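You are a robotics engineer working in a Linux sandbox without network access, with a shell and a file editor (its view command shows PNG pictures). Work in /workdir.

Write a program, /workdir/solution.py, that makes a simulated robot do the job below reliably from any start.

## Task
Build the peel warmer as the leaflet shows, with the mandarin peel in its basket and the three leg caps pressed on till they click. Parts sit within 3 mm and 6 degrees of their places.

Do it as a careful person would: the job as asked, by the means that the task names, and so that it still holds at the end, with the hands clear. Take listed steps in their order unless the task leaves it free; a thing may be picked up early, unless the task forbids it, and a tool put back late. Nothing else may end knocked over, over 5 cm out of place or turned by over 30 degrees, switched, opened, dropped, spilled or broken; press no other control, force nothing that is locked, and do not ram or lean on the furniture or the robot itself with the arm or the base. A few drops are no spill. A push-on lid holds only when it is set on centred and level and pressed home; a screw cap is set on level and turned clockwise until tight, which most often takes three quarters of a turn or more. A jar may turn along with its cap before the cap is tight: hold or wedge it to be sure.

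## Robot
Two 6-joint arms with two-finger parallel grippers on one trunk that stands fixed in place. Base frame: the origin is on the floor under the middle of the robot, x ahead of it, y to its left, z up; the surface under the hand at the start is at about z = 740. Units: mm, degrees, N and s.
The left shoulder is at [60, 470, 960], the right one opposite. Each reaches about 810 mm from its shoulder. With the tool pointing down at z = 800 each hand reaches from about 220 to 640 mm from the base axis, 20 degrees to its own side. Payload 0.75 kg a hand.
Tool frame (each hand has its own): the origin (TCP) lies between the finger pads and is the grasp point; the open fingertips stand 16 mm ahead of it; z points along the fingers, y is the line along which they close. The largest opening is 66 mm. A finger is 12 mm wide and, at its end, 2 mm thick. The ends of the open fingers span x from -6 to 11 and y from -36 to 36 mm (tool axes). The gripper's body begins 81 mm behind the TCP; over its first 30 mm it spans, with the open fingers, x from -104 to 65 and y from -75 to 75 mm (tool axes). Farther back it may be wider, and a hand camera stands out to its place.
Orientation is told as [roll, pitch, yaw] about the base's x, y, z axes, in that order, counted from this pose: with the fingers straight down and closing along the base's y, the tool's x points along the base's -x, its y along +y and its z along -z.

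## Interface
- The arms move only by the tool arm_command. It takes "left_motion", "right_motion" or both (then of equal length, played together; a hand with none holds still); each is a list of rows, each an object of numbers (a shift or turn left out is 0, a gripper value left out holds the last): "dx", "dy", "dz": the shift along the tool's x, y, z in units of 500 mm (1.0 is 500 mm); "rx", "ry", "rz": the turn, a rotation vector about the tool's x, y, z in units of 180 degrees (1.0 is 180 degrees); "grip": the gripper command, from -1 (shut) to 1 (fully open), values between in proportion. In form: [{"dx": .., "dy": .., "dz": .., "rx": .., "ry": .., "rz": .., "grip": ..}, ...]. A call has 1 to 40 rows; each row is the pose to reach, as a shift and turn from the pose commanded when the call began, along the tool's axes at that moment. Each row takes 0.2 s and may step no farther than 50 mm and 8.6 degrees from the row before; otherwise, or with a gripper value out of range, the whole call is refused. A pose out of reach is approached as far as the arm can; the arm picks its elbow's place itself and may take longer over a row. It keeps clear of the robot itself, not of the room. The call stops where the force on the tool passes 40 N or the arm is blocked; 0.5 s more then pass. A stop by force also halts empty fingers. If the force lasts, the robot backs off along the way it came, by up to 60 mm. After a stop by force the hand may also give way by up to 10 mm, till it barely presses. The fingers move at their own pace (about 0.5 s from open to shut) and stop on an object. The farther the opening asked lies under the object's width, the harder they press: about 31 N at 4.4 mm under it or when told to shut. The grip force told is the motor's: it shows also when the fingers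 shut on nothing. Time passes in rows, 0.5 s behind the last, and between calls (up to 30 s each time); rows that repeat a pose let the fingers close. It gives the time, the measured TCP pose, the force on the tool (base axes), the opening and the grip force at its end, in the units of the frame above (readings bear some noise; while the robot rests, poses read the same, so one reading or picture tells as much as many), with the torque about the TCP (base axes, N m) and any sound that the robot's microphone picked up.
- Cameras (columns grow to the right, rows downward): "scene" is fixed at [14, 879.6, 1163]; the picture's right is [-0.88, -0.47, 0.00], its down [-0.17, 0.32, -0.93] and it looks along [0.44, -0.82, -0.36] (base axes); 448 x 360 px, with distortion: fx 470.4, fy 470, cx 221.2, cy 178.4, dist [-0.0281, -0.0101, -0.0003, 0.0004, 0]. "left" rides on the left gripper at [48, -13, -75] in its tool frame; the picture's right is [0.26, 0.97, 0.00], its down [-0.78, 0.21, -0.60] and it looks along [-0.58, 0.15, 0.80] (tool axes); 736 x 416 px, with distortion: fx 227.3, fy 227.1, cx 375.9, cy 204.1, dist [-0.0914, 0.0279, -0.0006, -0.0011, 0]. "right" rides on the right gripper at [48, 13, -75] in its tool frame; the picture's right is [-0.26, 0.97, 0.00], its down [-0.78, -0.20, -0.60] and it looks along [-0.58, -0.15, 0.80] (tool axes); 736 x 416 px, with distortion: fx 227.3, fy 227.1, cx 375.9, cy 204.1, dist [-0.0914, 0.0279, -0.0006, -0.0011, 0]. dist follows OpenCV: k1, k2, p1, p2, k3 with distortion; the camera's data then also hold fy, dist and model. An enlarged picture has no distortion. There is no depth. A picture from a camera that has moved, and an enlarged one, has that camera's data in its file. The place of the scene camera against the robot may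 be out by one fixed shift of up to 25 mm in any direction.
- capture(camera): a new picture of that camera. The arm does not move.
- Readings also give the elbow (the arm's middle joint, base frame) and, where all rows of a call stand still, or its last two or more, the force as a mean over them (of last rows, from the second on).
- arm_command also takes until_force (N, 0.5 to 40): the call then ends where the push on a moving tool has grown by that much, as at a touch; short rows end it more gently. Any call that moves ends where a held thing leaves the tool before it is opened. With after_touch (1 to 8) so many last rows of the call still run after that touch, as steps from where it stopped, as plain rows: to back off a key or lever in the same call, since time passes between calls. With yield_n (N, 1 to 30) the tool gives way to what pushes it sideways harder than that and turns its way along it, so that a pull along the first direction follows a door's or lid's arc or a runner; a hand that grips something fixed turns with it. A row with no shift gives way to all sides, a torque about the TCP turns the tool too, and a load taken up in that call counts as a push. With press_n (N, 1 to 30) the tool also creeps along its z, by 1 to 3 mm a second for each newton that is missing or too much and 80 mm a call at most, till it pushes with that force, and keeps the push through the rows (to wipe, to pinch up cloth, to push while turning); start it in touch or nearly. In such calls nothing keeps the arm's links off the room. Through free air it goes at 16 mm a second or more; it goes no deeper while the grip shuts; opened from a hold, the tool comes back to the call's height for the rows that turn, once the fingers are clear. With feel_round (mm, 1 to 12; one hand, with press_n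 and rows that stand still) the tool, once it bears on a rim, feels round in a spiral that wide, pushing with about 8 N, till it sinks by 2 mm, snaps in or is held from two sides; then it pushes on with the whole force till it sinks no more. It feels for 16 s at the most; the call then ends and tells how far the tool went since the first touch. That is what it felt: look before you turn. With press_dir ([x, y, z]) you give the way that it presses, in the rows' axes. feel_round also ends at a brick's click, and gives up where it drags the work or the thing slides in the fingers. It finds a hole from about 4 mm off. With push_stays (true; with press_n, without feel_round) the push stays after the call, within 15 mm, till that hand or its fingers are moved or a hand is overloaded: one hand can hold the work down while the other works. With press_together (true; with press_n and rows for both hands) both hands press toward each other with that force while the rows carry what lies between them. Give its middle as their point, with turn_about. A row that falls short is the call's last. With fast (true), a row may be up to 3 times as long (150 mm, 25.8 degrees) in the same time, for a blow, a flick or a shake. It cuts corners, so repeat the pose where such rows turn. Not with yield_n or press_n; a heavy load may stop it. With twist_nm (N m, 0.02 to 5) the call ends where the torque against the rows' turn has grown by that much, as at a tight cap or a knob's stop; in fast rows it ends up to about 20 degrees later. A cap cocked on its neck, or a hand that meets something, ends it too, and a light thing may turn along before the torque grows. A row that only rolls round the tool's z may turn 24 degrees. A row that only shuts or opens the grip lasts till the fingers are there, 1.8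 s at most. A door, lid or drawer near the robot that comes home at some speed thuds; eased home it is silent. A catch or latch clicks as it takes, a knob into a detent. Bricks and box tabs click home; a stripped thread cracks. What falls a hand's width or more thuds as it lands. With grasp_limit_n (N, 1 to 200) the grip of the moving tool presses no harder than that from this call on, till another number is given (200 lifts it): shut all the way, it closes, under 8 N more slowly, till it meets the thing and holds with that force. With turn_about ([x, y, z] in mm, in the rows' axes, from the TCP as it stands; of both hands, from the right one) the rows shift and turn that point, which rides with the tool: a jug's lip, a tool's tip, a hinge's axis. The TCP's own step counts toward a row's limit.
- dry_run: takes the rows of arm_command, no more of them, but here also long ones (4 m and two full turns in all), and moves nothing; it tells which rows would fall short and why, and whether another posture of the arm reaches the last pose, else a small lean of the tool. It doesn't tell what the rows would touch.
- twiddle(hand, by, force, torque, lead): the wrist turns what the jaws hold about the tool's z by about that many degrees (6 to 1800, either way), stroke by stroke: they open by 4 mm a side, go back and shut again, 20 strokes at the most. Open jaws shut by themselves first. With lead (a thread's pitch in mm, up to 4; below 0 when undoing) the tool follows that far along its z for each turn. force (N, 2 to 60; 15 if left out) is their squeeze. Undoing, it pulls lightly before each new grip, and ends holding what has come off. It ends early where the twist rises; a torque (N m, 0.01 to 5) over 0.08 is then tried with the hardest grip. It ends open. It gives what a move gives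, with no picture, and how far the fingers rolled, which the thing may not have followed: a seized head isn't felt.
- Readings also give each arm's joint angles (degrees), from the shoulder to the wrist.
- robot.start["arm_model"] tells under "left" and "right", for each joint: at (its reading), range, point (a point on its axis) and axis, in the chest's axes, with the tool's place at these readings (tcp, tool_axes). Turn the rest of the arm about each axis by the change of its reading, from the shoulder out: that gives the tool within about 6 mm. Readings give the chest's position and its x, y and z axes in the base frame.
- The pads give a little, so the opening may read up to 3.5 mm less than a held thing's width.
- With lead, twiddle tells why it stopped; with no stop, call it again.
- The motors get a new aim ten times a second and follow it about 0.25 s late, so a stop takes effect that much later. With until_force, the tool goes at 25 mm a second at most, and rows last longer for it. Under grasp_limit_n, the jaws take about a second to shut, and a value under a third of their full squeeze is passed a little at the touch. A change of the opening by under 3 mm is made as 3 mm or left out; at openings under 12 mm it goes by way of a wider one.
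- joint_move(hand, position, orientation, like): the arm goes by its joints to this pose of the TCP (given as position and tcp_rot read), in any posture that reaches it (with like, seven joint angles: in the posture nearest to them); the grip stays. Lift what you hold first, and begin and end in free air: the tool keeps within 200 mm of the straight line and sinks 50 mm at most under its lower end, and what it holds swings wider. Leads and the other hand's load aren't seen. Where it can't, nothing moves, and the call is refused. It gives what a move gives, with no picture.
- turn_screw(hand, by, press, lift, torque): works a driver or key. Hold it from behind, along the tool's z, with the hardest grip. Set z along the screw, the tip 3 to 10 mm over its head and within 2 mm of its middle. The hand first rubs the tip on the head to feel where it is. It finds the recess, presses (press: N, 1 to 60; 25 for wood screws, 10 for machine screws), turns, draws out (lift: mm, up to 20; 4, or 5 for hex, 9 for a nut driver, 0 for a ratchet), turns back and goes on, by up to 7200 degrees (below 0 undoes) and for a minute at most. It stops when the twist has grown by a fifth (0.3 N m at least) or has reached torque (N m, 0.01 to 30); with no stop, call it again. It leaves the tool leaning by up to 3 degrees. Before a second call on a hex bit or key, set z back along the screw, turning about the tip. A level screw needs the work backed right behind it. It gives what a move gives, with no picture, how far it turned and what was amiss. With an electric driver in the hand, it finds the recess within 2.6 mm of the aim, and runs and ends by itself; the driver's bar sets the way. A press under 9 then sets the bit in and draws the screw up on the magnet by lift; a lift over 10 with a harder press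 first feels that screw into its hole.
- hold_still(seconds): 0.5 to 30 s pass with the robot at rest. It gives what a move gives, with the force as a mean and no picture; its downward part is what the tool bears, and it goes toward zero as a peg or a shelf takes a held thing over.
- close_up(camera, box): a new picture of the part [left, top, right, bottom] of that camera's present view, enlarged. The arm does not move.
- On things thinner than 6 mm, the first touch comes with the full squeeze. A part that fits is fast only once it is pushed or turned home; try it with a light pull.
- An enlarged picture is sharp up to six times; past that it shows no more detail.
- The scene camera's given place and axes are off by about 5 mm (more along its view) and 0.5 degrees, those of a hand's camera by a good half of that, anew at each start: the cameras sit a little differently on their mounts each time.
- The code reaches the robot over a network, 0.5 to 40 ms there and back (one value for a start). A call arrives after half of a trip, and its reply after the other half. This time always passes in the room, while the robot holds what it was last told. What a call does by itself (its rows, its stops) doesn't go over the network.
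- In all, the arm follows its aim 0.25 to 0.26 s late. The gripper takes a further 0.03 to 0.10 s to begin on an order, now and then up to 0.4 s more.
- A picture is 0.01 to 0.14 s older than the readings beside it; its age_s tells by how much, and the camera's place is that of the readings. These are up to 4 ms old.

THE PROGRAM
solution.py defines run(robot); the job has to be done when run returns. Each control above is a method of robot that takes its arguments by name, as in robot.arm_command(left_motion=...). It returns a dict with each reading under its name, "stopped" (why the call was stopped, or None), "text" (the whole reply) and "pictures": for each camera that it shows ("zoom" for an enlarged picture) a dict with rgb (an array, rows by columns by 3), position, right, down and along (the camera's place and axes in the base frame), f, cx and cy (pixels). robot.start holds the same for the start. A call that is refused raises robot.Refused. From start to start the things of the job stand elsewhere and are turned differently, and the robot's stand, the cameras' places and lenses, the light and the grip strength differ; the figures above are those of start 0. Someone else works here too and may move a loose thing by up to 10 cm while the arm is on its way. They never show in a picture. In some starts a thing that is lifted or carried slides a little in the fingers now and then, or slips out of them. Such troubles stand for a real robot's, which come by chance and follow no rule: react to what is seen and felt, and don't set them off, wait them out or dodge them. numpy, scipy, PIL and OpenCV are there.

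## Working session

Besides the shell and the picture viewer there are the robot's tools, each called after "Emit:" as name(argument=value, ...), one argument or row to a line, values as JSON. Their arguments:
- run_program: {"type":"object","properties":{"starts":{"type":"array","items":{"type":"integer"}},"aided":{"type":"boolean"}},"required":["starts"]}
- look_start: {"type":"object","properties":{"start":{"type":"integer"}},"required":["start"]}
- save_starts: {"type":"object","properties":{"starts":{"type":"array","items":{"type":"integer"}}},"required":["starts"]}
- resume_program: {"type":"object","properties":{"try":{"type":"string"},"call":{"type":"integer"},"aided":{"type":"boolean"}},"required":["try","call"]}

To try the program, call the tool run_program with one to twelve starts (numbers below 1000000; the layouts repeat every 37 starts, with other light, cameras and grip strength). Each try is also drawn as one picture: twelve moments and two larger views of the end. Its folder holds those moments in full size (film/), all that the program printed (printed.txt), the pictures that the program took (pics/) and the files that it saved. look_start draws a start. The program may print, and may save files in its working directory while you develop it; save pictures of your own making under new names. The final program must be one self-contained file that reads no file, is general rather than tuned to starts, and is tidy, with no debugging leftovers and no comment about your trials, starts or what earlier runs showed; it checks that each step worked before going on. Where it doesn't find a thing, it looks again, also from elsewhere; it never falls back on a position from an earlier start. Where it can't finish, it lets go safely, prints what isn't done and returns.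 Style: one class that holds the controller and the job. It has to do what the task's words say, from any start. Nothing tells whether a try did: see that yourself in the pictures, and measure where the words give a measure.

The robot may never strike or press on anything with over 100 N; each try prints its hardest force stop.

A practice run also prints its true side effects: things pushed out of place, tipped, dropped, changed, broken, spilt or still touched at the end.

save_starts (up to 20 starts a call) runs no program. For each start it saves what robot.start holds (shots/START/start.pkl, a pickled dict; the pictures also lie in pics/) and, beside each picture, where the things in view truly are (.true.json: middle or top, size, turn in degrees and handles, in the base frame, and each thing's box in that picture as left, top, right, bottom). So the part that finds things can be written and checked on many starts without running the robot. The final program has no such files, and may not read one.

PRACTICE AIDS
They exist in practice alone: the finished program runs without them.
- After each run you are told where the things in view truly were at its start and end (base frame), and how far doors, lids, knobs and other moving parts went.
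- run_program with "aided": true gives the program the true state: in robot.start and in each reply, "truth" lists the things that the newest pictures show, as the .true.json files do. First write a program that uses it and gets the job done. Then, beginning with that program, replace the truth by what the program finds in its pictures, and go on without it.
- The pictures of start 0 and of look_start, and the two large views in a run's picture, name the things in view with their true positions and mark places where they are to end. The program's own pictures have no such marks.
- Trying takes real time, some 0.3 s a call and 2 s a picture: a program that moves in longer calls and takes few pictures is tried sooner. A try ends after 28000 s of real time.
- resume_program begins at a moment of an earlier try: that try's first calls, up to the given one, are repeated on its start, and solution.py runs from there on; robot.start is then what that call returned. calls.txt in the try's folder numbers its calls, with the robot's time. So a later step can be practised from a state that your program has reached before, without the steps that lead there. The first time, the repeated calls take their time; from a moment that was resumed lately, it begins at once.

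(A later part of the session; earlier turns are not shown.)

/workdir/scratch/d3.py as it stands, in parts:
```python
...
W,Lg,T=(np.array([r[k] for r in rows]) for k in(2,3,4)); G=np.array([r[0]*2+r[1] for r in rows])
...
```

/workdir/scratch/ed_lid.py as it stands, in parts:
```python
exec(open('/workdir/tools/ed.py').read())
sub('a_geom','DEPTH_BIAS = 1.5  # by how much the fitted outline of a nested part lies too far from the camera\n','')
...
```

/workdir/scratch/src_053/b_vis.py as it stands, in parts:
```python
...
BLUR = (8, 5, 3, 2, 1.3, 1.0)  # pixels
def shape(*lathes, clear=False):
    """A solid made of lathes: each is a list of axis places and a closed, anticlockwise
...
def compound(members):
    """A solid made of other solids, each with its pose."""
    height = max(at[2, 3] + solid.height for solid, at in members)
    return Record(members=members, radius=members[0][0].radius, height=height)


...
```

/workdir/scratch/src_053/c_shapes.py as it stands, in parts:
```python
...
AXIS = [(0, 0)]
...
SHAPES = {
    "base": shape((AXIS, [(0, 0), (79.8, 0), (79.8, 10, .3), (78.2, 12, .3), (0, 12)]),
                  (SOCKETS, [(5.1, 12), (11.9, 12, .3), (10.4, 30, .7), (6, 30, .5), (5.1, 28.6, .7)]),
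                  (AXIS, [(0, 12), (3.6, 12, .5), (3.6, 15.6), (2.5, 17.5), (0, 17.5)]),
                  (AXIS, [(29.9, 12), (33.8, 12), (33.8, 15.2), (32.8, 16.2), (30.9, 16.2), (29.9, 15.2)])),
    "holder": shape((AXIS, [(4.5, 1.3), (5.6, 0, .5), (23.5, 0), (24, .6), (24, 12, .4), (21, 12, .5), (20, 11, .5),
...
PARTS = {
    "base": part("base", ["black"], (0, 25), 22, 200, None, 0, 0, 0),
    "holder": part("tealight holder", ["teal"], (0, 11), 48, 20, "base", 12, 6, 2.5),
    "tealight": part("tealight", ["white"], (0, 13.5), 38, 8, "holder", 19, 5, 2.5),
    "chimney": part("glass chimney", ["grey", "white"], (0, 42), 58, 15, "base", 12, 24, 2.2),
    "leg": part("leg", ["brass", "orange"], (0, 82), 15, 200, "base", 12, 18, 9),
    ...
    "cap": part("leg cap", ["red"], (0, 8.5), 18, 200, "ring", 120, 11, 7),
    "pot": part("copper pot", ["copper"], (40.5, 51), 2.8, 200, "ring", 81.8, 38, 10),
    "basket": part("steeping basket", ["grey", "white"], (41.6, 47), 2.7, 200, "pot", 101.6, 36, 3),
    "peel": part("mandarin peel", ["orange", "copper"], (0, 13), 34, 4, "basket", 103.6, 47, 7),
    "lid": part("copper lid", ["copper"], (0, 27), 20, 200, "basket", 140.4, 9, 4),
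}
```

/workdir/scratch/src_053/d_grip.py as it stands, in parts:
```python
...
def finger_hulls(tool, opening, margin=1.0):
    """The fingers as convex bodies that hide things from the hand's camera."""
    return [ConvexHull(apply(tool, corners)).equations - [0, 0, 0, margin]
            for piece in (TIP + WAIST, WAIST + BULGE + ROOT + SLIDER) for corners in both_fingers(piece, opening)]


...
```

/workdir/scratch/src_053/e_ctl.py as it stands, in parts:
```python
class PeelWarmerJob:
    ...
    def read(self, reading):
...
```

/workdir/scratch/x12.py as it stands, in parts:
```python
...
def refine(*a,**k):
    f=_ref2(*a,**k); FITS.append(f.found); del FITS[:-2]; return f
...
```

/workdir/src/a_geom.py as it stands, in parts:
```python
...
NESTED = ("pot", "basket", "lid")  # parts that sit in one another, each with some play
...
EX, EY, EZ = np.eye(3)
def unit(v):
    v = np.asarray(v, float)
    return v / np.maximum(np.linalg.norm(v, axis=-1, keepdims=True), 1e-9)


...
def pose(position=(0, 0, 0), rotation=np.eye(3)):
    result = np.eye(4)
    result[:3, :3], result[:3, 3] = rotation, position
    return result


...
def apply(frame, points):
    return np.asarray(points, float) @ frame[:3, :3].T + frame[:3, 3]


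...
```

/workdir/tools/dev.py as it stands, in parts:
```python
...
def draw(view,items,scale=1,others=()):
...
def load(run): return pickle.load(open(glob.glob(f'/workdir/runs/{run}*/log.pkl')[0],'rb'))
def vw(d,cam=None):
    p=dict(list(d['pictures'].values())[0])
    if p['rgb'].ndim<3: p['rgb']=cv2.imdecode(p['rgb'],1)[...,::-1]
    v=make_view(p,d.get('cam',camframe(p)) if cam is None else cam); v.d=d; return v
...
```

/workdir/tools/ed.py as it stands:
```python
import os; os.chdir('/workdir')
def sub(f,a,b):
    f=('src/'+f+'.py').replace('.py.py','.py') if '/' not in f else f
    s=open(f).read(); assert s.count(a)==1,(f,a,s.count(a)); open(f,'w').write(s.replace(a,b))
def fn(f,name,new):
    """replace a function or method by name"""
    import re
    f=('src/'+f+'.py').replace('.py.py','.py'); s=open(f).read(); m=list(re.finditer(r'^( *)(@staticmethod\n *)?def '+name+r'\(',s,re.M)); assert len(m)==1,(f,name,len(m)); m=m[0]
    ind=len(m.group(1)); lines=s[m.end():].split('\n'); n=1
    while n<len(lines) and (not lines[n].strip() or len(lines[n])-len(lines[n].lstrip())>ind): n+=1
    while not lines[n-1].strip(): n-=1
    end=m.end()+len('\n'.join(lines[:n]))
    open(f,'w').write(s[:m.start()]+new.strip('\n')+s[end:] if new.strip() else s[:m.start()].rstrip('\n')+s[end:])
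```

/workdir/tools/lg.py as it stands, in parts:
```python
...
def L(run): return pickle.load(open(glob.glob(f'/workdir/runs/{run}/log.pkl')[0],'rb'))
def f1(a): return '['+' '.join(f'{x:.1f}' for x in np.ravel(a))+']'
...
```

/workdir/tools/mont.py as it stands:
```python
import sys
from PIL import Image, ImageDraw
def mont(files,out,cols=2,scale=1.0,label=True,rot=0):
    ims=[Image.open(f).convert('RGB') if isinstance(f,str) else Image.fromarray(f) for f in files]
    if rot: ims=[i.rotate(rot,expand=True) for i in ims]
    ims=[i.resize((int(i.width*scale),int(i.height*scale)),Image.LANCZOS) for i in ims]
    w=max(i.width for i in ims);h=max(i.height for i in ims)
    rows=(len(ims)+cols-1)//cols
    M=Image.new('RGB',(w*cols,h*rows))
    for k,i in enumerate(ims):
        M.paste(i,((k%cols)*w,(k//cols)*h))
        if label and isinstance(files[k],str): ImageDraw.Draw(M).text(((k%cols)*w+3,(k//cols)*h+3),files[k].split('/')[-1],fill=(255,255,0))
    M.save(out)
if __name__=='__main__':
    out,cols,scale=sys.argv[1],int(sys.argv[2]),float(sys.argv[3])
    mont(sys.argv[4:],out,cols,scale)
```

```bash
cd /workdir && cat src/b_vis.py | sed -n 45,290p
```

```text
    share, k = np.modf(np.interp((np.arange(count) + 0.5) / count * area[-1], area, np.arange(len(area))))
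    k, phi = k.astype(int), 2.4 * np.arange(count)
    r = r0[k] + share * (r1 - r0)[k]
    return np.c_[ox[k] + r * np.cos(phi), oy[k] + r * np.sin(phi), z0[k] + share * (z1 - z0)[k]]


def hidden_by_solid(solid, frame, points, eye):
    """Which points a solid hides from the eye: rays against the cones of its faces."""
    local = inverse(frame)
    points, eye = apply(local, points), apply(local, eye)
    length = np.linalg.norm(eye - points, axis=1)[:, None]
    ray = (eye - points) / length
    passing = np.linalg.norm(np.cross(ray, eye - EZ * solid.height / 2), axis=1) < ball_radius(solid)
    points, length, ray = points[passing], length[passing], ray[passing]
    ox, oy, r0, z0, r1, z1 = solid.faces.T[:6]
    dr, dz = r1 - r0, z1 - z0
    x, y, z = points[:, :1] - ox, points[:, 1:2] - oy, points[:, 2:] - z0
    vx, vy, vz = ray[:, :1], ray[:, 1:2], ray[:, 2:]
    edge = r0 * dz + z * dr
    a = (vx * vx + vy * vy) * dz * dz - (vz * dr) ** 2 + 1e-12
    b = (x * vx + y * vy) * dz * dz - edge * vz * dr
    c = (x * x + y * y) * dz * dz - edge * edge
    root = np.sqrt(np.maximum(b * b - a * c, 0))
    hidden = np.zeros(len(points), bool)
    for t in ((-b - root) / a, (-b + root) / a):
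        u, w = np.hypot(x + t * vx, y + t * vy) - r0, z + t * vz
        along = (u * dr + w * dz) / (dr * dr + dz * dz)
        on_face = (np.abs(u * dz - w * dr) < 1e-3 * np.hypot(dr, dz)) & (along >= 0) & (along <= 1)
        hidden |= (on_face & (t > 0.8) & (t < length)).any(axis=1)
    passing[passing] = hidden
    return passing


def hidden_by_hull(planes, points, eye):
    """Which points a convex body (rows of n.x + d <= 0) hides from the eye."""
    start = points @ planes[:, :3].T + planes[:, 3]
    slope = (eye - points) @ planes[:, :3].T + 1e-12
    t = -start / slope
    enter = np.where(slope < 0, t, 0).max(axis=1)
    return np.maximum(enter, 0) < np.minimum(np.where(slope > 0, t, 1).min(axis=1), 1)


def outline(solid, frame, eye, spacing):
    """Points, tangents and weights along the edges that a solid shows to the eye,
    in the solid's frame. Nothing of a clear solid hides its own edges."""
    if solid.wire:
        return solid.wire
    local_eye = apply(inverse(frame), eye)
    points, tangents, weights = [], [], []
    for ox, oy, r, z, ar, az, br, bz, crease in solid.corners:
        phi = np.linspace(0, 2 * np.pi, max(12, int(2 * np.pi * r / spacing)), endpoint=False)
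        out = np.c_[np.cos(phi), np.sin(phi), 0 * phi]
        ring = out * r + [ox, oy, z]
        sight = local_eye - ring
        radial = (sight * out).sum(axis=1)
        first, second = ar * radial + az * sight[:, 2] > 0, br * radial + bz * sight[:, 2] > 0
        convex = ar * bz - az * br > 0
        weight = np.where(first != second, float(convex), crease * (first | solid.clear))
        points.append(ring)
        tangents.append(np.c_[-out[:, 1], out[:, 0], 0 * phi])
        weights.append(weight)
    for ox, oy, r0, z0, r1, z1, nr, nz in solid.faces[solid.faces[:, 6] > 0.05]:
        x, y, z = local_eye - [ox, oy, z0]
        cosine = (r0 - nz * z / nr) / max(np.hypot(x, y), 1e-6)
        count = int(round(np.hypot(r1 - r0, z1 - z0) / spacing))
        if abs(cosine) < 1 and count:
            for phi in np.arctan2(y, x) + np.arccos(cosine) * np.array([-1, 1]):
                out = np.array([np.cos(phi), np.sin(phi), 0])
                step = out * (r1 - r0) + EZ * (z1 - z0)
                points.append(out * r0 + [ox, oy, z0] + (np.arange(count)[:, None] + 0.5) / count * step)
                tangents.append(np.tile(unit(step), (count, 1)))
                weights.append(np.ones(count))
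    points, tangents, weights = (np.concatenate(x) for x in (points, tangents, weights))
    keep = weights > 0
    if not solid.clear:
        keep[keep] = ~hidden_by_solid(solid, np.eye(4), points[keep], local_eye)
    return points[keep], tangents[keep], weights[keep]


def project(view, points):
    """Pixels and depths of points in a view."""
    local = (np.asarray(points, float) - view.frame[:3, 3]) @ view.frame[:3, :3]
    depth = np.maximum(local[..., 2:], 1.0)
    return local[..., :2] / depth * view.f + view.centre, local[..., 2]


def inside(view, pixels, margin=3):
    size = np.array(view.rgb.shape[1::-1])
    return ((pixels > margin) & (pixels < size - 1 - margin)).all(axis=-1)


def visible_edges(view, solid, frame, spacing, others=()):
    """The outline of a solid, less what lies outside the view or behind other things."""
    if solid.members:
        members = [Record(solid=member, at=at, frame=frame @ at) for member, at in solid.members]
        edges = []
        for member in members:
            points, tangents, weights = visible_edges(view, member.solid, member.frame, spacing,
                                                      [*others, *(m for m in members if m is not member)])
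            edges.append((apply(member.at, points), tangents @ member.at[:3, :3].T, weights))
        return [np.concatenate(column) for column in zip(*edges)]
    eye = view.frame[:3, 3]
    points, tangents, weights = outline(solid, frame, eye, spacing)
    world = apply(frame, points)
    pixels, depth = project(view, world)
    keep = inside(view, pixels) & (depth > 20)
    for planes in view.fingers:
        keep &= ~hidden_by_hull(planes, world, eye)
    for other in others:
        if keep.any() and not other.solid.clear:
            keep[keep] = ~hidden_by_solid(other.solid, other.frame, world[keep], eye)
    return points[keep], tangents[keep], weights[keep]


def sample(image, pixels):
    pixels = pixels.astype(np.float32)
    return cv2.remap(image, pixels[..., 0], pixels[..., 1], cv2.INTER_LINEAR, borderMode=cv2.BORDER_REPLICATE)


def edge_normals(view, world, tangents):
    pixels = project(view, world)[0]
    along = unit(project(view, world + 0.1 * tangents)[0] - pixels)
    return pixels, along[:, ::-1] * [1, -1]


def edge_peaks(view, pixels, normals, reach):
    """Offsets and strengths (0 to 1) of the colour steps on each point's normal."""
    offsets = np.arange(-reach - 2, reach + 3.0)
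    line = pixels[:, None] + offsets[:, None] * normals[:, None]
    along = (normals[:, ::-1] * [1, -1])[:, None]
    strips = [sample(view.smooth, line + k * along) for k in (-2, -1, 0, 1, 2)]
    profile = np.mean(strips, axis=0)
    step = np.linalg.norm(profile[:, 2:] - profile[:, :-2], axis=2)
    sideways = np.linalg.norm(strips[3] + strips[4] - strips[0] - strips[1], axis=2)[:, 2:-2] / 3
    before, here, after = step[:, :-2], step[:, 1:-1], step[:, 2:]
    noise = view.noise * (profile[:, 2:-2].mean(axis=2) + 25)
    peak = (here > before) & (here >= after) & (here > 0.5 * noise)
    exact = offsets[2:-2] + 0.5 * (before - after) / np.minimum(before - 2 * here + after, -1e-9) * peak
    return exact, peak * here ** 2 / (here ** 2 + noise ** 2 + 9 * sideways ** 2)


def twist_rows(view, world, origin, normals):
    """How far each point's picture moves along its normal with a twist about the origin."""
    pixels, depth = project(view, world)
    rays = (pixels - view.centre) / view.f
    pull = np.c_[normals, -(normals * rays).sum(axis=1)] @ view.frame[:3, :3].T * (view.f / depth)[:, None]
    return np.c_[pull, np.cross(world - origin, pull)]


def refine(view, solid, frame, slack, others=(), blur=BLUR):
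    """Fit a solid's pose to the edges in a view, from coarse to fine. Slack holds the spread (mm, degrees) that
    the starting pose is trusted to. Gives the pose, the share of its edges that were found, and their count."""
    start, prior = frame, np.diag(1 / np.repeat([slack[0], np.radians(slack[1])], 3) ** 2)
    for sigma in blur:
        scale = view.f / np.linalg.norm(frame[:3, 3] - view.frame[:3, 3])
        points, tangents, weights = visible_edges(view, solid, frame, 5 / scale, others)
        if len(points) <= 12:
            return Record(frame=start, found=0.0, count=0)
        pixels, normals = edge_normals(view, apply(frame, points), tangents @ frame[:3, :3].T)
        offsets, strength = edge_peaks(view, pixels, normals, int(2.5 * sigma + 2))
        for _ in range(4):
            world = apply(frame, points)
            gaps = offsets - ((project(view, world)[0] - pixels) * normals).sum(axis=1)[:, None]
            match = strength * np.exp(-0.5 * (gaps / sigma) ** 2)
            total = match.sum(axis=1)
            trust = weights * total / (total + 0.25) / (4 * sigma) ** 2
            rows = twist_rows(view, world, frame[:3, 3], normals)
            pull = rows.T @ (trust * (match * gaps).sum(axis=1) / (total + 1e-9)) + prior @ twist_to(frame, start)
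            frame = nudged(frame, np.linalg.solve(prior + rows.T @ (rows * trust[:, None]), pull))
    return Record(frame=frame, found=weights @ match.max(axis=1) / weights.sum(), count=weights.sum())


def make_view(picture, frame, fingers=()):
    """A picture without distortion, ready for edge search."""
    rgb = np.ascontiguousarray(picture["rgb"])
    if "dist" in picture:
        lens = np.array([[picture["f"], 0, picture["cx"]], [0, picture["fy"], picture["cy"]], [0, 0, 1]])
        plain = lens.copy()
        plain[1, 1] = picture["f"]
        rgb = cv2.undistort(rgb, lens, np.asarray(picture["dist"]), None, plain)
    smooth = cv2.GaussianBlur(rgb.astype(np.float32), (0, 0), 0.8)
    tone = np.log(smooth + 25)
    grain = np.median(np.linalg.norm(tone[::4, 2::4] - tone[::4, :-2:4], axis=2))
    return Record(rgb=rgb, smooth=smooth, tone=tone, noise=max(0.025, 2.0 * grain), frame=frame, f=picture["f"],
                  centre=np.array([picture["cx"], picture["cy"]]), fingers=fingers)


def zoom_box(picture, camera, point, radius):
    """The part of a camera's wide picture that holds a ball."""
    centre = apply(inverse(camera), point)
    side = unit(np.cross(centre, EY))
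    ring = [centre + radius * turn(unit(centre) * a) @ side for a in np.arange(12) * np.pi / 6]
    lens = np.array([[picture["f"], 0, picture["cx"]], [0, picture["fy"], picture["cy"]], [0, 0, 1]])
    pixels = cv2.projectPoints(np.array(ring), np.zeros(3), np.zeros(3), lens, np.asarray(picture["dist"]))[0][:, 0]
    size = np.array(picture["rgb"].shape[1::-1], float)
    half = size / 2 * np.clip((np.ptp(pixels, axis=0) / size).max(), 1 / 6, 1)
    middle = np.clip((pixels.min(axis=0) + pixels.max(axis=0)) / 2, half, size - half)
    return [int(round(x)) for x in np.r_[middle - half, middle + half]]


def edge_maps(view, shrink, spread):
    """For eight directions, how well an edge with that normal lies near each pixel of a shrunk view."""
    tone = cv2.GaussianBlur(view.tone, (0, 0), 0.4 * shrink) if shrink > 1 else view.tone
    gx, gy = (cv2.Sobel(tone, cv2.CV_32F, *d, scale=0.25 * max(1, 0.6 * shrink)) for d in ((1, 0), (0, 1)))
    size = (tone.shape[1] // shrink, tone.shape[0] // shrink)
    xx, xy, yy = (cv2.resize(m.sum(axis=2)[:size[1] * shrink, :size[0] * shrink], size, interpolation=cv2.INTER_AREA)
                  for m in (gx * gx, gx * gy, gy * gy))
    power = xx + yy + 1e-9
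    maps = []
    for phi in np.arange(8) * np.pi / 8:
        across = (xx * np.cos(phi) ** 2 + 2 * xy * np.cos(phi) * np.sin(phi) + yy * np.sin(phi) ** 2) / power
        match = (across ** 6 * power / (power + (2 * view.noise) ** 2)).astype(np.float32)
        maps.append(cv2.GaussianBlur(match, (0, 0), spread))
    maps = np.array(maps)
    return maps - 0.7 * maps.mean(axis=0)


def search(view, solid, frames, reach, others=(), keep=4):
    """Slide each trial pose across the view by up to reach (mm) and give the best few places."""
    eye = view.frame[:3, 3]
    distance = np.linalg.norm(frames[0][:3, 3] - eye)
    shrink = int(np.clip(round(view.f / distance * solid.radius / 45), 1, 4))
    maps = edge_maps(view, shrink, 1.0)
    cell = shrink * distance / view.f
    half = int(reach / cell) + 1
    padded = np.pad(maps, ((0, 0), (half, half), (half, half)))
    results = []
    for frame in frames:
        points, tangents, weights = visible_edges(view, solid, frame, 3 * cell, others)
        if len(points) < 12:
            continue
        pixels, normals = edge_normals(view, apply(frame, points), tangents @ frame[:3, :3].T)
        bins = np.round(np.arctan2(normals[:, 1], normals[:, 0]) * 8 / np.pi).astype(int) % 8
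        cells = np.minimum(((pixels + 0.5) / shrink).astype(int), np.array(maps.shape[:0:-1]) - 1)
        score = np.zeros((2 * half + 1, 2 * half + 1), np.float32)
        for (u, v), k, weight in zip(cells, bins, weights):
            score += weight * padded[k, v:v + 2 * half + 1, u:u + 2 * half + 1]
        v, u = np.unravel_index(score.argmax(), score.shape)
        middle = apply(frame, EZ * solid.height / 2)
        pixel = project(view, middle)[0] + shrink * np.array([u - half, v - half])
        ray = view.frame[:3, :3] @ np.r_[(pixel - view.centre) / view.f, 1]
        moved = shifted(frame, eye + ray * project(view, middle)[1] - middle)
        results.append((score.max() / (weights.sum() + 10), moved))
    return [frame for _, frame in sorted(results, key=lambda r: -r[0])[:keep]]
```

```bash
cd /workdir && cat tools/dev.py | head -50; cat > scratch/off2.py <<'EOF'
exec(open('/workdir/tools/lg.py').read())
def fits(d):
    v=vw(d); v.fingers=finger_hulls(d['tool'],d['op'])
    base=[T for k,T in d['things'] if k=='base'][0]
    asm=[(k,h) for k,h in d['asm'] if k!='lid']+[('lid',pose([0,0,PARTS['lid'].seat]))]
    nested=[Record(kind=k,solid=SHAPES[k],frame=base@h) for k,h in asm if k in NESTED]
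    firm=compound([(SHAPES[k],h) for k,h in asm if k not in (*NESTED,'peel')])
    f=refine(v,firm,base,(3,.5),nested,(14,)+BLUR)
    others=[Record(kind=k,solid=SHAPES[k],frame=f.frame@h) for k,h in asm if k!='lid']
    seat=f.frame@pose([0,0,PARTS['lid'].seat])
    p=refine(v,SHAPES['lid'],seat,(2,2),others,(14,)+BLUR)
    return v,firm,f,p,seat,asm
if __name__=='__main__':
    ims=[]
    for run in('055_start98','055_start83'):
        log=L(run)
        for i,d in enumerate(log):
            if 'off' in d:
                v,firm,f,p,seat,asm=fits(d)
                print(run,i,f1((p.frame-seat)[:3,3]),'lidtilt',f1(np.degrees(p.frame[:2,2])),'basetilt',f1(np.degrees(f.frame[:2,2])),'sight',f1(unit((p.frame-v.frame)[:3,3])*10),f1(d['off'][1]))
                v.rgb=(255*(v.rgb/255)**.7).astype(np.uint8)
                ims.append(draw(v,[(firm,f.frame),(SHAPES['lid'],p.frame,(255,0,255))],1.3))
    mont(ims,'/workdir/scratch/o.png',2)
EOF
python3 scratch/off2.py
```

```text
import sys,pickle,time,glob,os
sys.path.insert(0,'/workdir/tools')
from mont import mont
for f in ('a_geom','b_vis','c_shapes','c_tint','d_grip','d_kin'):
    if os.path.exists(f'/workdir/src/{f}.py'): exec(open(f'/workdir/src/{f}.py').read())
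np.set_printoptions(precision=2,suppress=True,linewidth=200)
def camframe(p):
    return pose(p['position'],Rotation.from_matrix(np.array([p['right'],p['down'],p['along']]).T).as_matrix())
def draw(view,items,scale=1,others=()):
    im=cv2.resize(view.rgb,None,fx=scale,fy=scale,interpolation=cv2.INTER_CUBIC)
    for it in items:
        s,T=it[:2]; col=it[2] if len(it)>2 else (0,255,0)
        sc=view.f/np.linalg.norm(T[:3,3]-view.frame[:3,3])
        P,_,w=visible_edges(view,s,T,5/sc/scale,others)
        for (u,v),k in zip((project(view,apply(T,P))[0]+.5)*scale-.5,w):
            cv2.circle(im,(int(u*16),int(v*16)),10,col if k==1 else (255,255,0),-1,cv2.LINE_AA,4)
    return im
def hough(fits,places,rr,zz,step=0.1,nphi=72,power=1.0):
    R,Z=np.meshgrid(np.arange(*rr,step),np.arange(*zz,step)[::-1]); acc=np.zeros(R.shape); cnt=np.zeros(R.shape)+1e-9
    for v,T in fits:
        gx,gy=(cv2.Sobel(v.tone,cv2.CV_32F,*d,scale=.25) for d in((1,0),(0,1)))
        G=np.dstack([(gx*gx).sum(2),(gx*gy).sum(2),(gy*gy).sum(2)])
        for ox,oy in places:
            for ph in np.linspace(0,2*np.pi,nphi,endpoint=False)+np.random.rand():
                o=np.array([np.cos(ph),np.sin(ph),0]); P=apply(T,R[...,None]*o+Z[...,None]*EZ+[ox,oy,0])
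                px=project(v,P)[0]; t=T[:3,:3]@np.array([-o[1],o[0],0])
                a=unit(project(v,P[::10,::10].reshape(-1,3).mean(0)+.1*t)[0]-project(v,P[::10,::10].reshape(-1,3).mean(0))[0]); n=np.array([a[1],-a[0]])
                g=sample(G,px); s=g[...,0]*n[0]**2+2*g[...,1]*n[0]*n[1]+g[...,2]*n[1]**2; tot=g[...,0]+g[...,2]+1e-9
                m=inside(v,px); s=np.maximum(s,0); acc+=m*(s/tot)**3*np.minimum(np.sqrt(s),.25)**power; cnt+=m
    return acc/cnt,rr,zz,step
def hshow(H,zoom=2,prof=None):
    A,rr,zz,step=H; A=(A-A.min())/(np.percentile(A,99.9)-A.min()); im=cv2.applyColorMap((np.clip(A,0,1)**.8*255).astype(np.uint8),cv2.COLORMAP_INFERNO)[...,::-1]
    im=np.ascontiguousarray(cv2.resize(im,None,fx=zoom,fy=zoom)); k=zoom/step; X=lambda r:int((r-rr[0])*k+zoom/2); Y=lambda z:int((zz[1]-step-z)*k+zoom/2)
    for r in range(int(np.ceil(rr[0])),int(rr[1])+1):
        cv2.line(im,(X(r),0),(X(r),8 if r%5 else 16),(255,255,255),1)
        if r%5==0: cv2.putText(im,str(r),(X(r)+2,26),0,.4,(255,255,255),1)
    for z in range(int(np.ceil(zz[0])),int(zz[1])+1):
        cv2.line(im,(0,Y(z)),(8 if z%5 else 16,Y(z)),(255,255,255),1)
        if z%5==0: cv2.putText(im,str(z),(18,Y(z)+4),0,.4,(255,255,255),1)
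    if prof is not None: cv2.polylines(im,[np.array([(X(p[0]),Y(p[1])) for p in prof])],True,(0,255,0),1)
    return im
def hpeaks(H,n=8):
    from scipy.ndimage import maximum_filter
    A,rr,zz,step=H; m=(A==maximum_filter(A,int(.7/step)|1)); i,j=np.nonzero(m); o=np.argsort(-A[i,j])[:n]
    return [(round(rr[0]+j[k]*step,1),round(zz[1]-step-i[k]*step,1),int(100*A[i[k],j[k]]/A.max())) for k in o]
def fitgeom(make,x0,data,sig=None,iters=4,clear=False,others=lambda T:(),blur=(2,1.3,1)):
    """jointly refine outline numbers x and the poses in data=[(view,T)]"""
    x=np.array(x0,float); data=[list(d) for d in data]; n=len(x); sig=np.full(n,1.0) if sig is None else np.array(sig,float)
    from scipy.spatial import cKDTree
    for it in range(iters):
055_start98 945 [0.8 1.1 1.3] lidtilt [-2.5 -0.5] basetilt [-0.1 -0.2] sight [4.3 4.8 -7.7] [1.5 1.8 0.0]
055_start98 972 [-1.0 -0.5 -1.0] lidtilt [0.3 -0.9] basetilt [-0.1 -0.2] sight [2.6 -4.1 -8.7] [-1.3 -0.1 0.0]
055_start83 1003 [-0.1 0.9 1.5] lidtilt [-2.1 -0.6] basetilt [-0.2 -0.3] sight [3.5 3.5 -8.7] [0.5 1.5 0.0]
055_start83 1027 [0.8 0.4 0.3] lidtilt [-2.4 -1.0] basetilt [-0.2 -0.4] sight [3.6 3.5 -8.6] [0.9 0.4 0.0]
```

View /workdir/scratch/o.png

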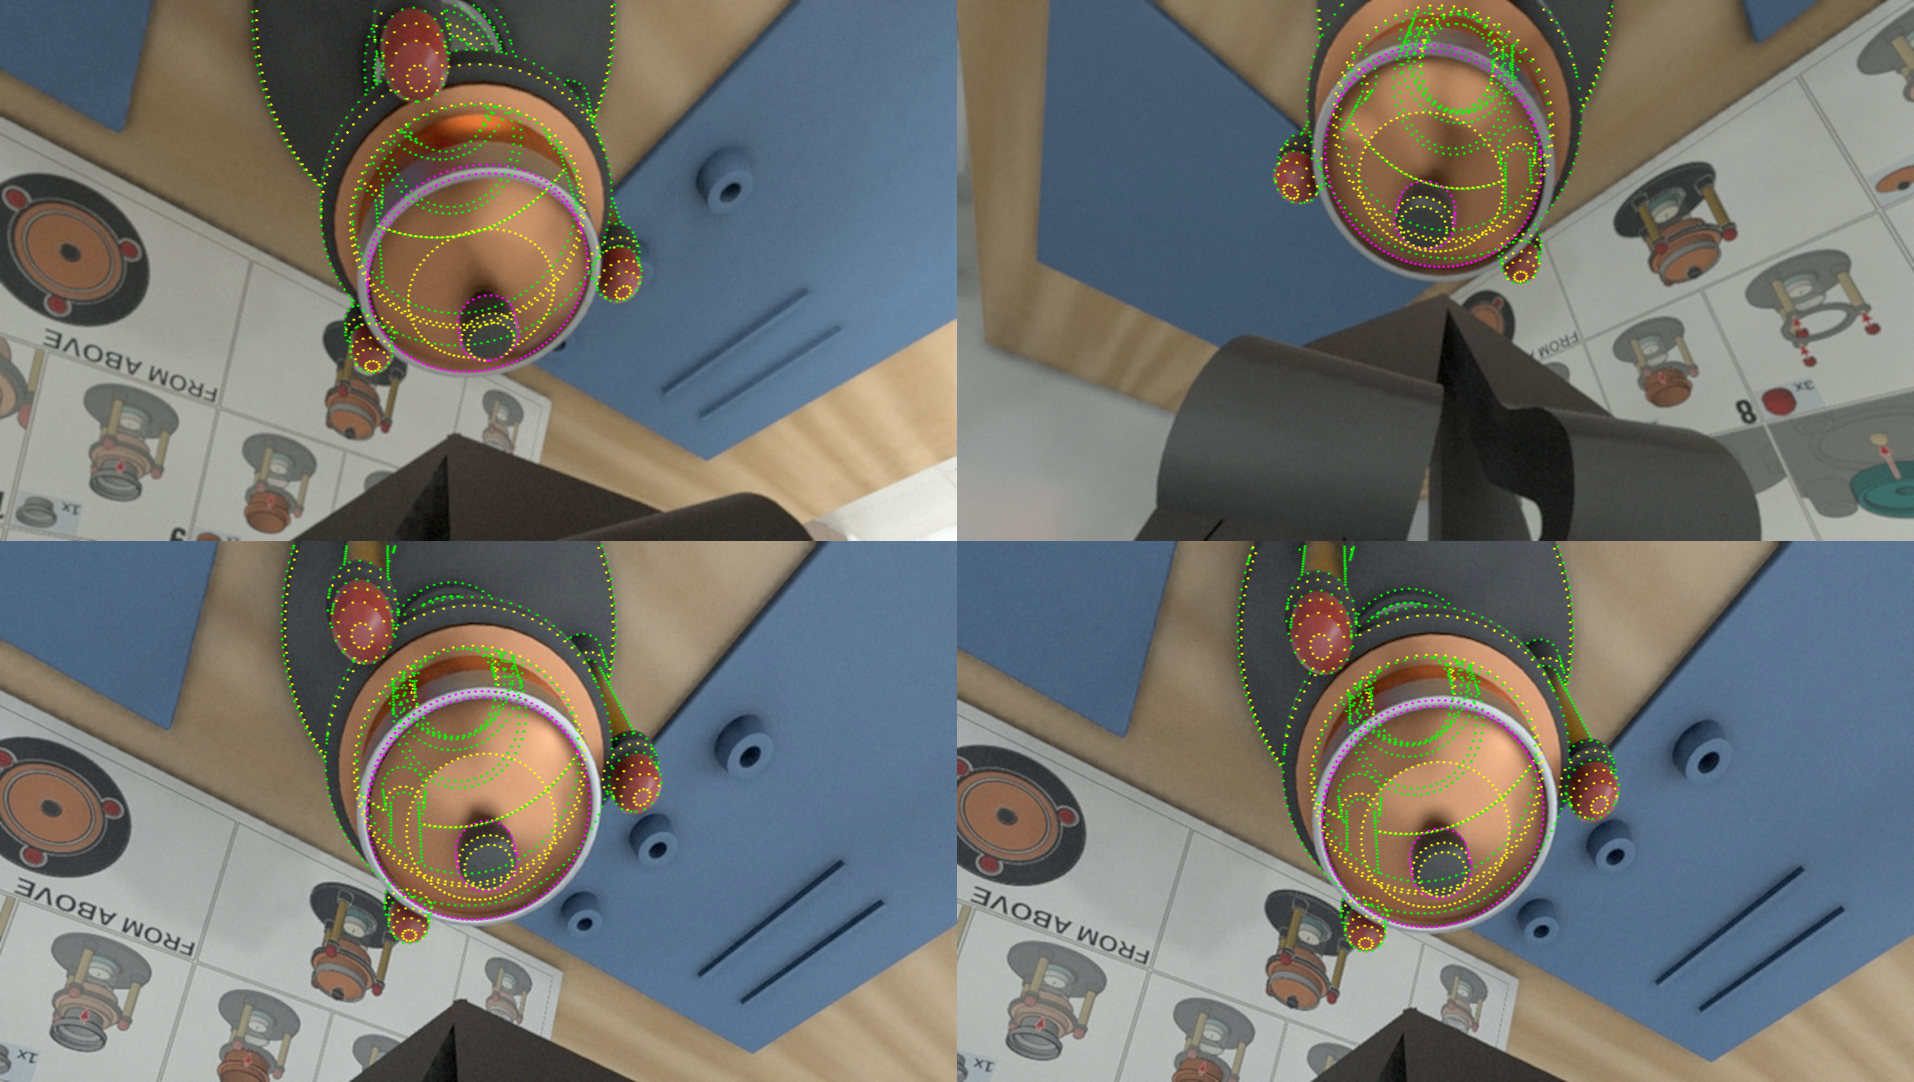

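```bash
cd /workdir && cat > scratch/off3.py <<'EOF'
exec(open('/workdir/tools/lg.py').read())
from multiprocessing import get_context
def collect(path):
    log=pickle.load(open(path,'rb')); T={}; out=[]
    for i,d in enumerate(log):
        tr=d.get('truth') or []
        tr=tr['things'] if isinstance(tr,dict) else tr
        for n in {t['name'] for t in tr}:
            c=[t['centre'] for t in tr if t['name']==n]
            if n not in('brass leg','leg cap') or len(c)==3: T[n]=np.mean(c,0)
        if d.get('pictures') and 'cam' in d and (('ref' in d and d['ref'][0]=='lid') or ('off' in d and '055' in path)):
            b=(T['peel warmer base']+T['brass leg'])/2
            out.append((path.split('/')[-2],i,d,(T['copper lid']-b)[:2],(T['steeping basket']-b)[:2],(T['copper pot']-b)[:2],(T['leg cap']-b)[:2]))
    return out
if __name__=='__main__':
    res=sum((collect(p) for p in sorted(glob.glob('/workdir/runs/05[45]*/log.pkl'))),[])
    pickle.dump(res,open('/workdir/scratch/off3.pkl','wb')); print(len(res))
EOF
python3 scratch/off3.py; cat > scratch/off4.py <<'EOF'
exec(open('/workdir/tools/lg.py').read())
from multiprocessing import get_context
res=pickle.load(open('/workdir/scratch/off3.pkl','rb'))
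def one(r):
    run,i,d,tl,tb,tp,tc=r
    v=vw(d); v.fingers=finger_hulls(d['tool'],d['op'])
    base=[T for k,T in d['things'] if k=='base'][0]
    asm=[(k,h) for k,h in d['asm'] if k!='lid']+[('lid',pose([0,0,PARTS['lid'].seat]))]
    nested=[Record(kind=k,solid=SHAPES[k],frame=base@h) for k,h in asm if k in NESTED]
    firm=compound([(SHAPES[k],h) for k,h in asm if k not in (*NESTED,'peel')])
    f=refine(v,firm,base,(3,.5),nested,(14,)+BLUR)
    def m(kinds,slack,h,blur=(14,)+BLUR,solid=None):
        others=[Record(kind=k,solid=SHAPES[k],frame=f.frame@hh) for k,hh in asm if k not in kinds]
        seat=f.frame@pose([0,0,PARTS[kinds[0]].seat])
        s=solid or compound([(SHAPES[k],pose([0,0,PARTS[k].seat-PARTS[kinds[0]].seat])) for k in kinds])
        p=refine(v,s,seat,slack,others,blur)
        pt=apply(p.frame,h*EZ); miss=pt-apply(seat,h*EZ); sg=pt-v.frame[:3,3]
        return (miss-sg*miss[2]/sg[2])[:2],p.found
    o={}
    for sl in((2,2),(2,.2)):
        for h in(0,6,16,27,33): o[f'lid{sl}{h}']=m(['lid'],sl,h)+(tl,)
    for h in(38,49,60): o[f'bl{h}']=m(['basket','lid'],(2,.2),h)+(tl,); o[f'bl{h}b']=o[f'bl{h}'][:2]+(tb,)
    for h in(40,49): o[f'b{h}']=m(['basket'],(2,.2),h)+(tl,); o[f'b{h}b']=o[f'b{h}'][:2]+(tb,)
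    knob=shape((AXIS,[(0,20),(7.9,20),(10,22),(10,30.9,.5),(8,33,.5),(0,33)]))
    for h in(27,): o[f'knob{h}']=m(['lid'],(2,.2),h,solid=knob)+(tl,)
    return o,unit((f.frame[:3,3]+140*EZ-v.frame[:3,3]))
if __name__=='__main__':
    with get_context('fork').Pool(2) as p: out=p.map(one,res)
    pickle.dump(out,open('/workdir/scratch/off4.pkl','wb'))
    for k in out[0][0]:
        e=np.array([o[k][0]-o[k][2] for o,s in out]); s=np.array([unit(s[:2]) for o,s in out]); al=(e*s).sum(1)
        print(f'{k:16s} rms {np.sqrt((e**2).sum(1).mean()):.2f} max {np.linalg.norm(e,axis=1).max():.2f} along {al.mean():.2f}+-{al.std():.2f} mean',f1(e.mean(0)),'found min %.2f'%min(o[k][1] for o,s in out))
EOF
python3 scratch/off4.py
```

```text
49
lid(2, 2)0       rms 0.89 max 2.27 along 0.41+-0.57 mean [0.5 0.0] found min 0.46
lid(2, 2)6       rms 0.88 max 2.04 along 0.47+-0.53 mean [0.6 0.0] found min 0.46
lid(2, 2)16      rms 0.88 max 1.66 along 0.55+-0.47 mean [0.6 0.0] found min 0.46
lid(2, 2)27      rms 0.91 max 1.55 along 0.64+-0.44 mean [0.6 0.1] found min 0.46
lid(2, 2)33      rms 0.93 max 1.56 along 0.68+-0.43 mean [0.6 0.1] found min 0.46
lid(2, 0.2)0     rms 0.92 max 1.82 along 0.60+-0.48 mean [0.6 0.0] found min 0.41
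lid(2, 0.2)6     rms 0.91 max 1.82 along 0.59+-0.48 mean [0.6 0.0] found min 0.41
lid(2, 0.2)16    rms 0.89 max 1.83 along 0.57+-0.48 mean [0.6 0.0] found min 0.41
lid(2, 0.2)27    rms 0.88 max 1.84 along 0.54+-0.48 mean [0.6 0.0] found min 0.41
lid(2, 0.2)33    rms 0.87 max 1.85 along 0.52+-0.48 mean [0.6 0.0] found min 0.41
bl38             rms 0.75 max 2.05 along 0.15+-0.51 mean [0.2 -0.1] found min 0.62
bl38b            rms 0.57 max 1.13 along 0.23+-0.36 mean [0.3 0.0] found min 0.62
bl49             rms 0.75 max 2.04 along 0.11+-0.51 mean [0.2 -0.1] found min 0.62
bl49b            rms 0.56 max 1.13 along 0.19+-0.36 mean [0.3 -0.0] found min 0.62
bl60             rms 0.74 max 2.03 along 0.06+-0.51 mean [0.2 -0.1] found min 0.62
bl60b            rms 0.55 max 1.14 along 0.15+-0.37 mean [0.2 -0.0] found min 0.62
b40              rms 0.80 max 2.20 along 0.11+-0.53 mean [0.2 -0.1] found min 0.74
b40b             rms 0.54 max 1.27 along 0.20+-0.34 mean [0.2 -0.0] found min 0.74
b49              rms 0.79 max 2.19 along 0.08+-0.53 mean [0.2 -0.1] found min 0.74
b49b             rms 0.53 max 1.27 along 0.16+-0.34 mean [0.2 -0.0] found min 0.74
knob27           rms 0.87 max 1.68 along 0.60+-0.43 mean [0.6 0.0] found min 0.48
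```

```bash
cd /workdir && python3 - <<'EOF'
exec(open('/workdir/tools/ed.py').read())
sub('c_shapes','"ring", 81.8,','"ring", 82,')
sub('c_shapes','"pot", 101.6,','"pot", 102,')
sub('c_shapes','"basket", 103.6,','"basket", 104,')
sub('c_shapes','"basket", 140.4,','"basket", 141,')
s=open('scratch/off4.py').read()
s=s.replace("asm=[(k,h) for k,h in d['asm'] if k!='lid']+","asm=[(k,pose([0,0,PARTS[k].seat]) if k in NESTED else h) for k,h in d['asm'] if k!='lid']+")
s=s.replace("    return o,unit(","""    o['b0']=m(['basket'],(2,.2),0)+(tb,)
    o['mean']=((o['b0'][0]+o['lid(2, 0.2)0'][0])/2,1,(tl+tb)/2)
    o['mean2']=((o['b49'][0]+o['lid(2, 0.2)33'][0])/2,1,(tl+tb)/2)
    o['mean2l']=o['mean2'][:2]+(tl,); o['mean2b']=o['mean2'][:2]+(tb,); o['mean2p']=o['mean2'][:2]+(tp,)
    return o,unit(""")
open('scratch/off4.py','w').write(s)
EOF
python3 scratch/off4.py
```

```text
lid(2, 2)0       rms 0.93 max 2.25 along 0.06+-0.70 mean [0.4 -0.1] found min 0.45
lid(2, 2)6       rms 0.86 max 1.97 along 0.08+-0.63 mean [0.4 -0.1] found min 0.45
lid(2, 2)16      rms 0.75 max 1.51 along 0.12+-0.53 mean [0.4 -0.1] found min 0.45
lid(2, 2)27      rms 0.68 max 1.49 along 0.15+-0.45 mean [0.3 -0.1] found min 0.45
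lid(2, 2)33      rms 0.66 max 1.49 along 0.16+-0.43 mean [0.3 -0.0] found min 0.45
lid(2, 0.2)0     rms 0.76 max 2.46 along 0.15+-0.55 mean [0.4 -0.1] found min 0.41
lid(2, 0.2)6     rms 0.76 max 2.47 along 0.12+-0.55 mean [0.4 -0.1] found min 0.41
lid(2, 0.2)16    rms 0.76 max 2.50 along 0.08+-0.56 mean [0.3 -0.1] found min 0.41
lid(2, 0.2)27    rms 0.76 max 2.54 along 0.03+-0.57 mean [0.3 -0.1] found min 0.41
lid(2, 0.2)33    rms 0.77 max 2.56 along -0.01+-0.58 mean [0.3 -0.1] found min 0.41
bl38             rms 0.76 max 1.99 along -0.18+-0.51 mean [0.0 -0.2] found min 0.63
bl38b            rms 0.53 max 1.16 along -0.10+-0.35 mean [0.1 -0.1] found min 0.63
bl49             rms 0.78 max 1.99 along -0.24+-0.51 mean [0.0 -0.2] found min 0.63
bl49b            rms 0.55 max 1.17 along -0.16+-0.36 mean [0.0 -0.1] found min 0.63
bl60             rms 0.81 max 1.98 along -0.32+-0.51 mean [-0.0 -0.2] found min 0.63
bl60b            rms 0.58 max 1.18 along -0.23+-0.37 mean [0.0 -0.1] found min 0.63
b40              rms 0.82 max 2.14 along -0.20+-0.54 mean [0.0 -0.2] found min 0.74
b40b             rms 0.51 max 1.26 along -0.11+-0.33 mean [0.1 -0.1] found min 0.74
b49              rms 0.84 max 2.14 along -0.25+-0.55 mean [-0.0 -0.2] found min 0.74
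b49b             rms 0.53 max 1.27 along -0.17+-0.34 mean [0.0 -0.1] found min 0.74
knob27           rms 0.62 max 1.62 along 0.07+-0.41 mean [0.3 -0.1] found min 0.48
b0               rms 0.50 max 1.25 along 0.06+-0.33 mean [0.2 -0.0] found min 0.74
mean             rms 0.54 max 1.49 along 0.10+-0.38 mean [0.3 -0.1] found min 1.00
mean2            rms 0.55 max 1.41 along -0.09+-0.39 mean [0.1 -0.1] found min 1.00
mean2l           rms 0.67 max 1.80 along -0.13+-0.44 mean [0.1 -0.1] found min 1.00
mean2b           rms 0.70 max 1.85 along -0.05+-0.54 mean [0.2 -0.0] found min 1.00
mean2p           rms 0.97 max 2.28 along -0.05+-0.71 mean [0.2 0.0] found min 1.00
```

```bash
cd /workdir && python3 - <<'EOF'
s=open('scratch/off4.py').read()
a=s.index("    o={}\n"); b=s.index("    return o,unit(")
s=s[:a]+"""    o={}
    for sl in((2,2),(2,1),(2,.5)):
        o[f'l{sl}']=l=m(['lid'],sl,33)+(tl,); o[f'b{sl}']=b=m(['basket'],sl,49)+(tb,)
        x=(l[0]+b[0])/2
        o[f'm{sl}']=(x,1,(tl+tb)/2); o[f'm{sl}l']=(x,1,tl); o[f'm{sl}b']=(x,1,tb)
"""+s[b:]
open('scratch/off5.py','w').write(s)
EOF
python3 scratch/off5.py
```

```text
l(2, 2)          rms 0.66 max 1.49 along 0.16+-0.43 mean [0.3 -0.0] found min 0.45
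b(2, 2)          rms 0.53 max 1.30 along -0.15+-0.35 mean [0.0 -0.1] found min 0.75
m(2, 2)          rms 0.49 max 1.38 along 0.00+-0.33 mean [0.2 -0.1] found min 1.00
m(2, 2)l         rms 0.65 max 1.83 along -0.04+-0.43 mean [0.2 -0.1] found min 1.00
m(2, 2)b         rms 0.63 max 1.03 along 0.04+-0.46 mean [0.2 -0.0] found min 1.00
l(2, 1)          rms 0.68 max 1.48 along 0.07+-0.47 mean [0.3 -0.1] found min 0.45
b(2, 1)          rms 0.53 max 1.28 along -0.16+-0.34 mean [0.0 -0.1] found min 0.75
m(2, 1)          rms 0.51 max 1.38 along -0.04+-0.35 mean [0.2 -0.1] found min 1.00
m(2, 1)l         rms 0.66 max 1.81 along -0.08+-0.42 mean [0.1 -0.1] found min 1.00
m(2, 1)b         rms 0.65 max 1.19 along -0.00+-0.49 mean [0.2 -0.0] found min 1.00
l(2, 0.5)        rms 0.75 max 2.48 along 0.02+-0.56 mean [0.3 -0.1] found min 0.42
b(2, 0.5)        rms 0.53 max 1.27 along -0.16+-0.34 mean [0.0 -0.1] found min 0.75
m(2, 0.5)        rms 0.54 max 1.39 along -0.07+-0.39 mean [0.2 -0.1] found min 1.00
m(2, 0.5)l       rms 0.67 max 1.81 along -0.12+-0.44 mean [0.1 -0.1] found min 1.00
m(2, 0.5)b       rms 0.69 max 1.81 along -0.03+-0.53 mean [0.2 -0.0] found min 1.00
```

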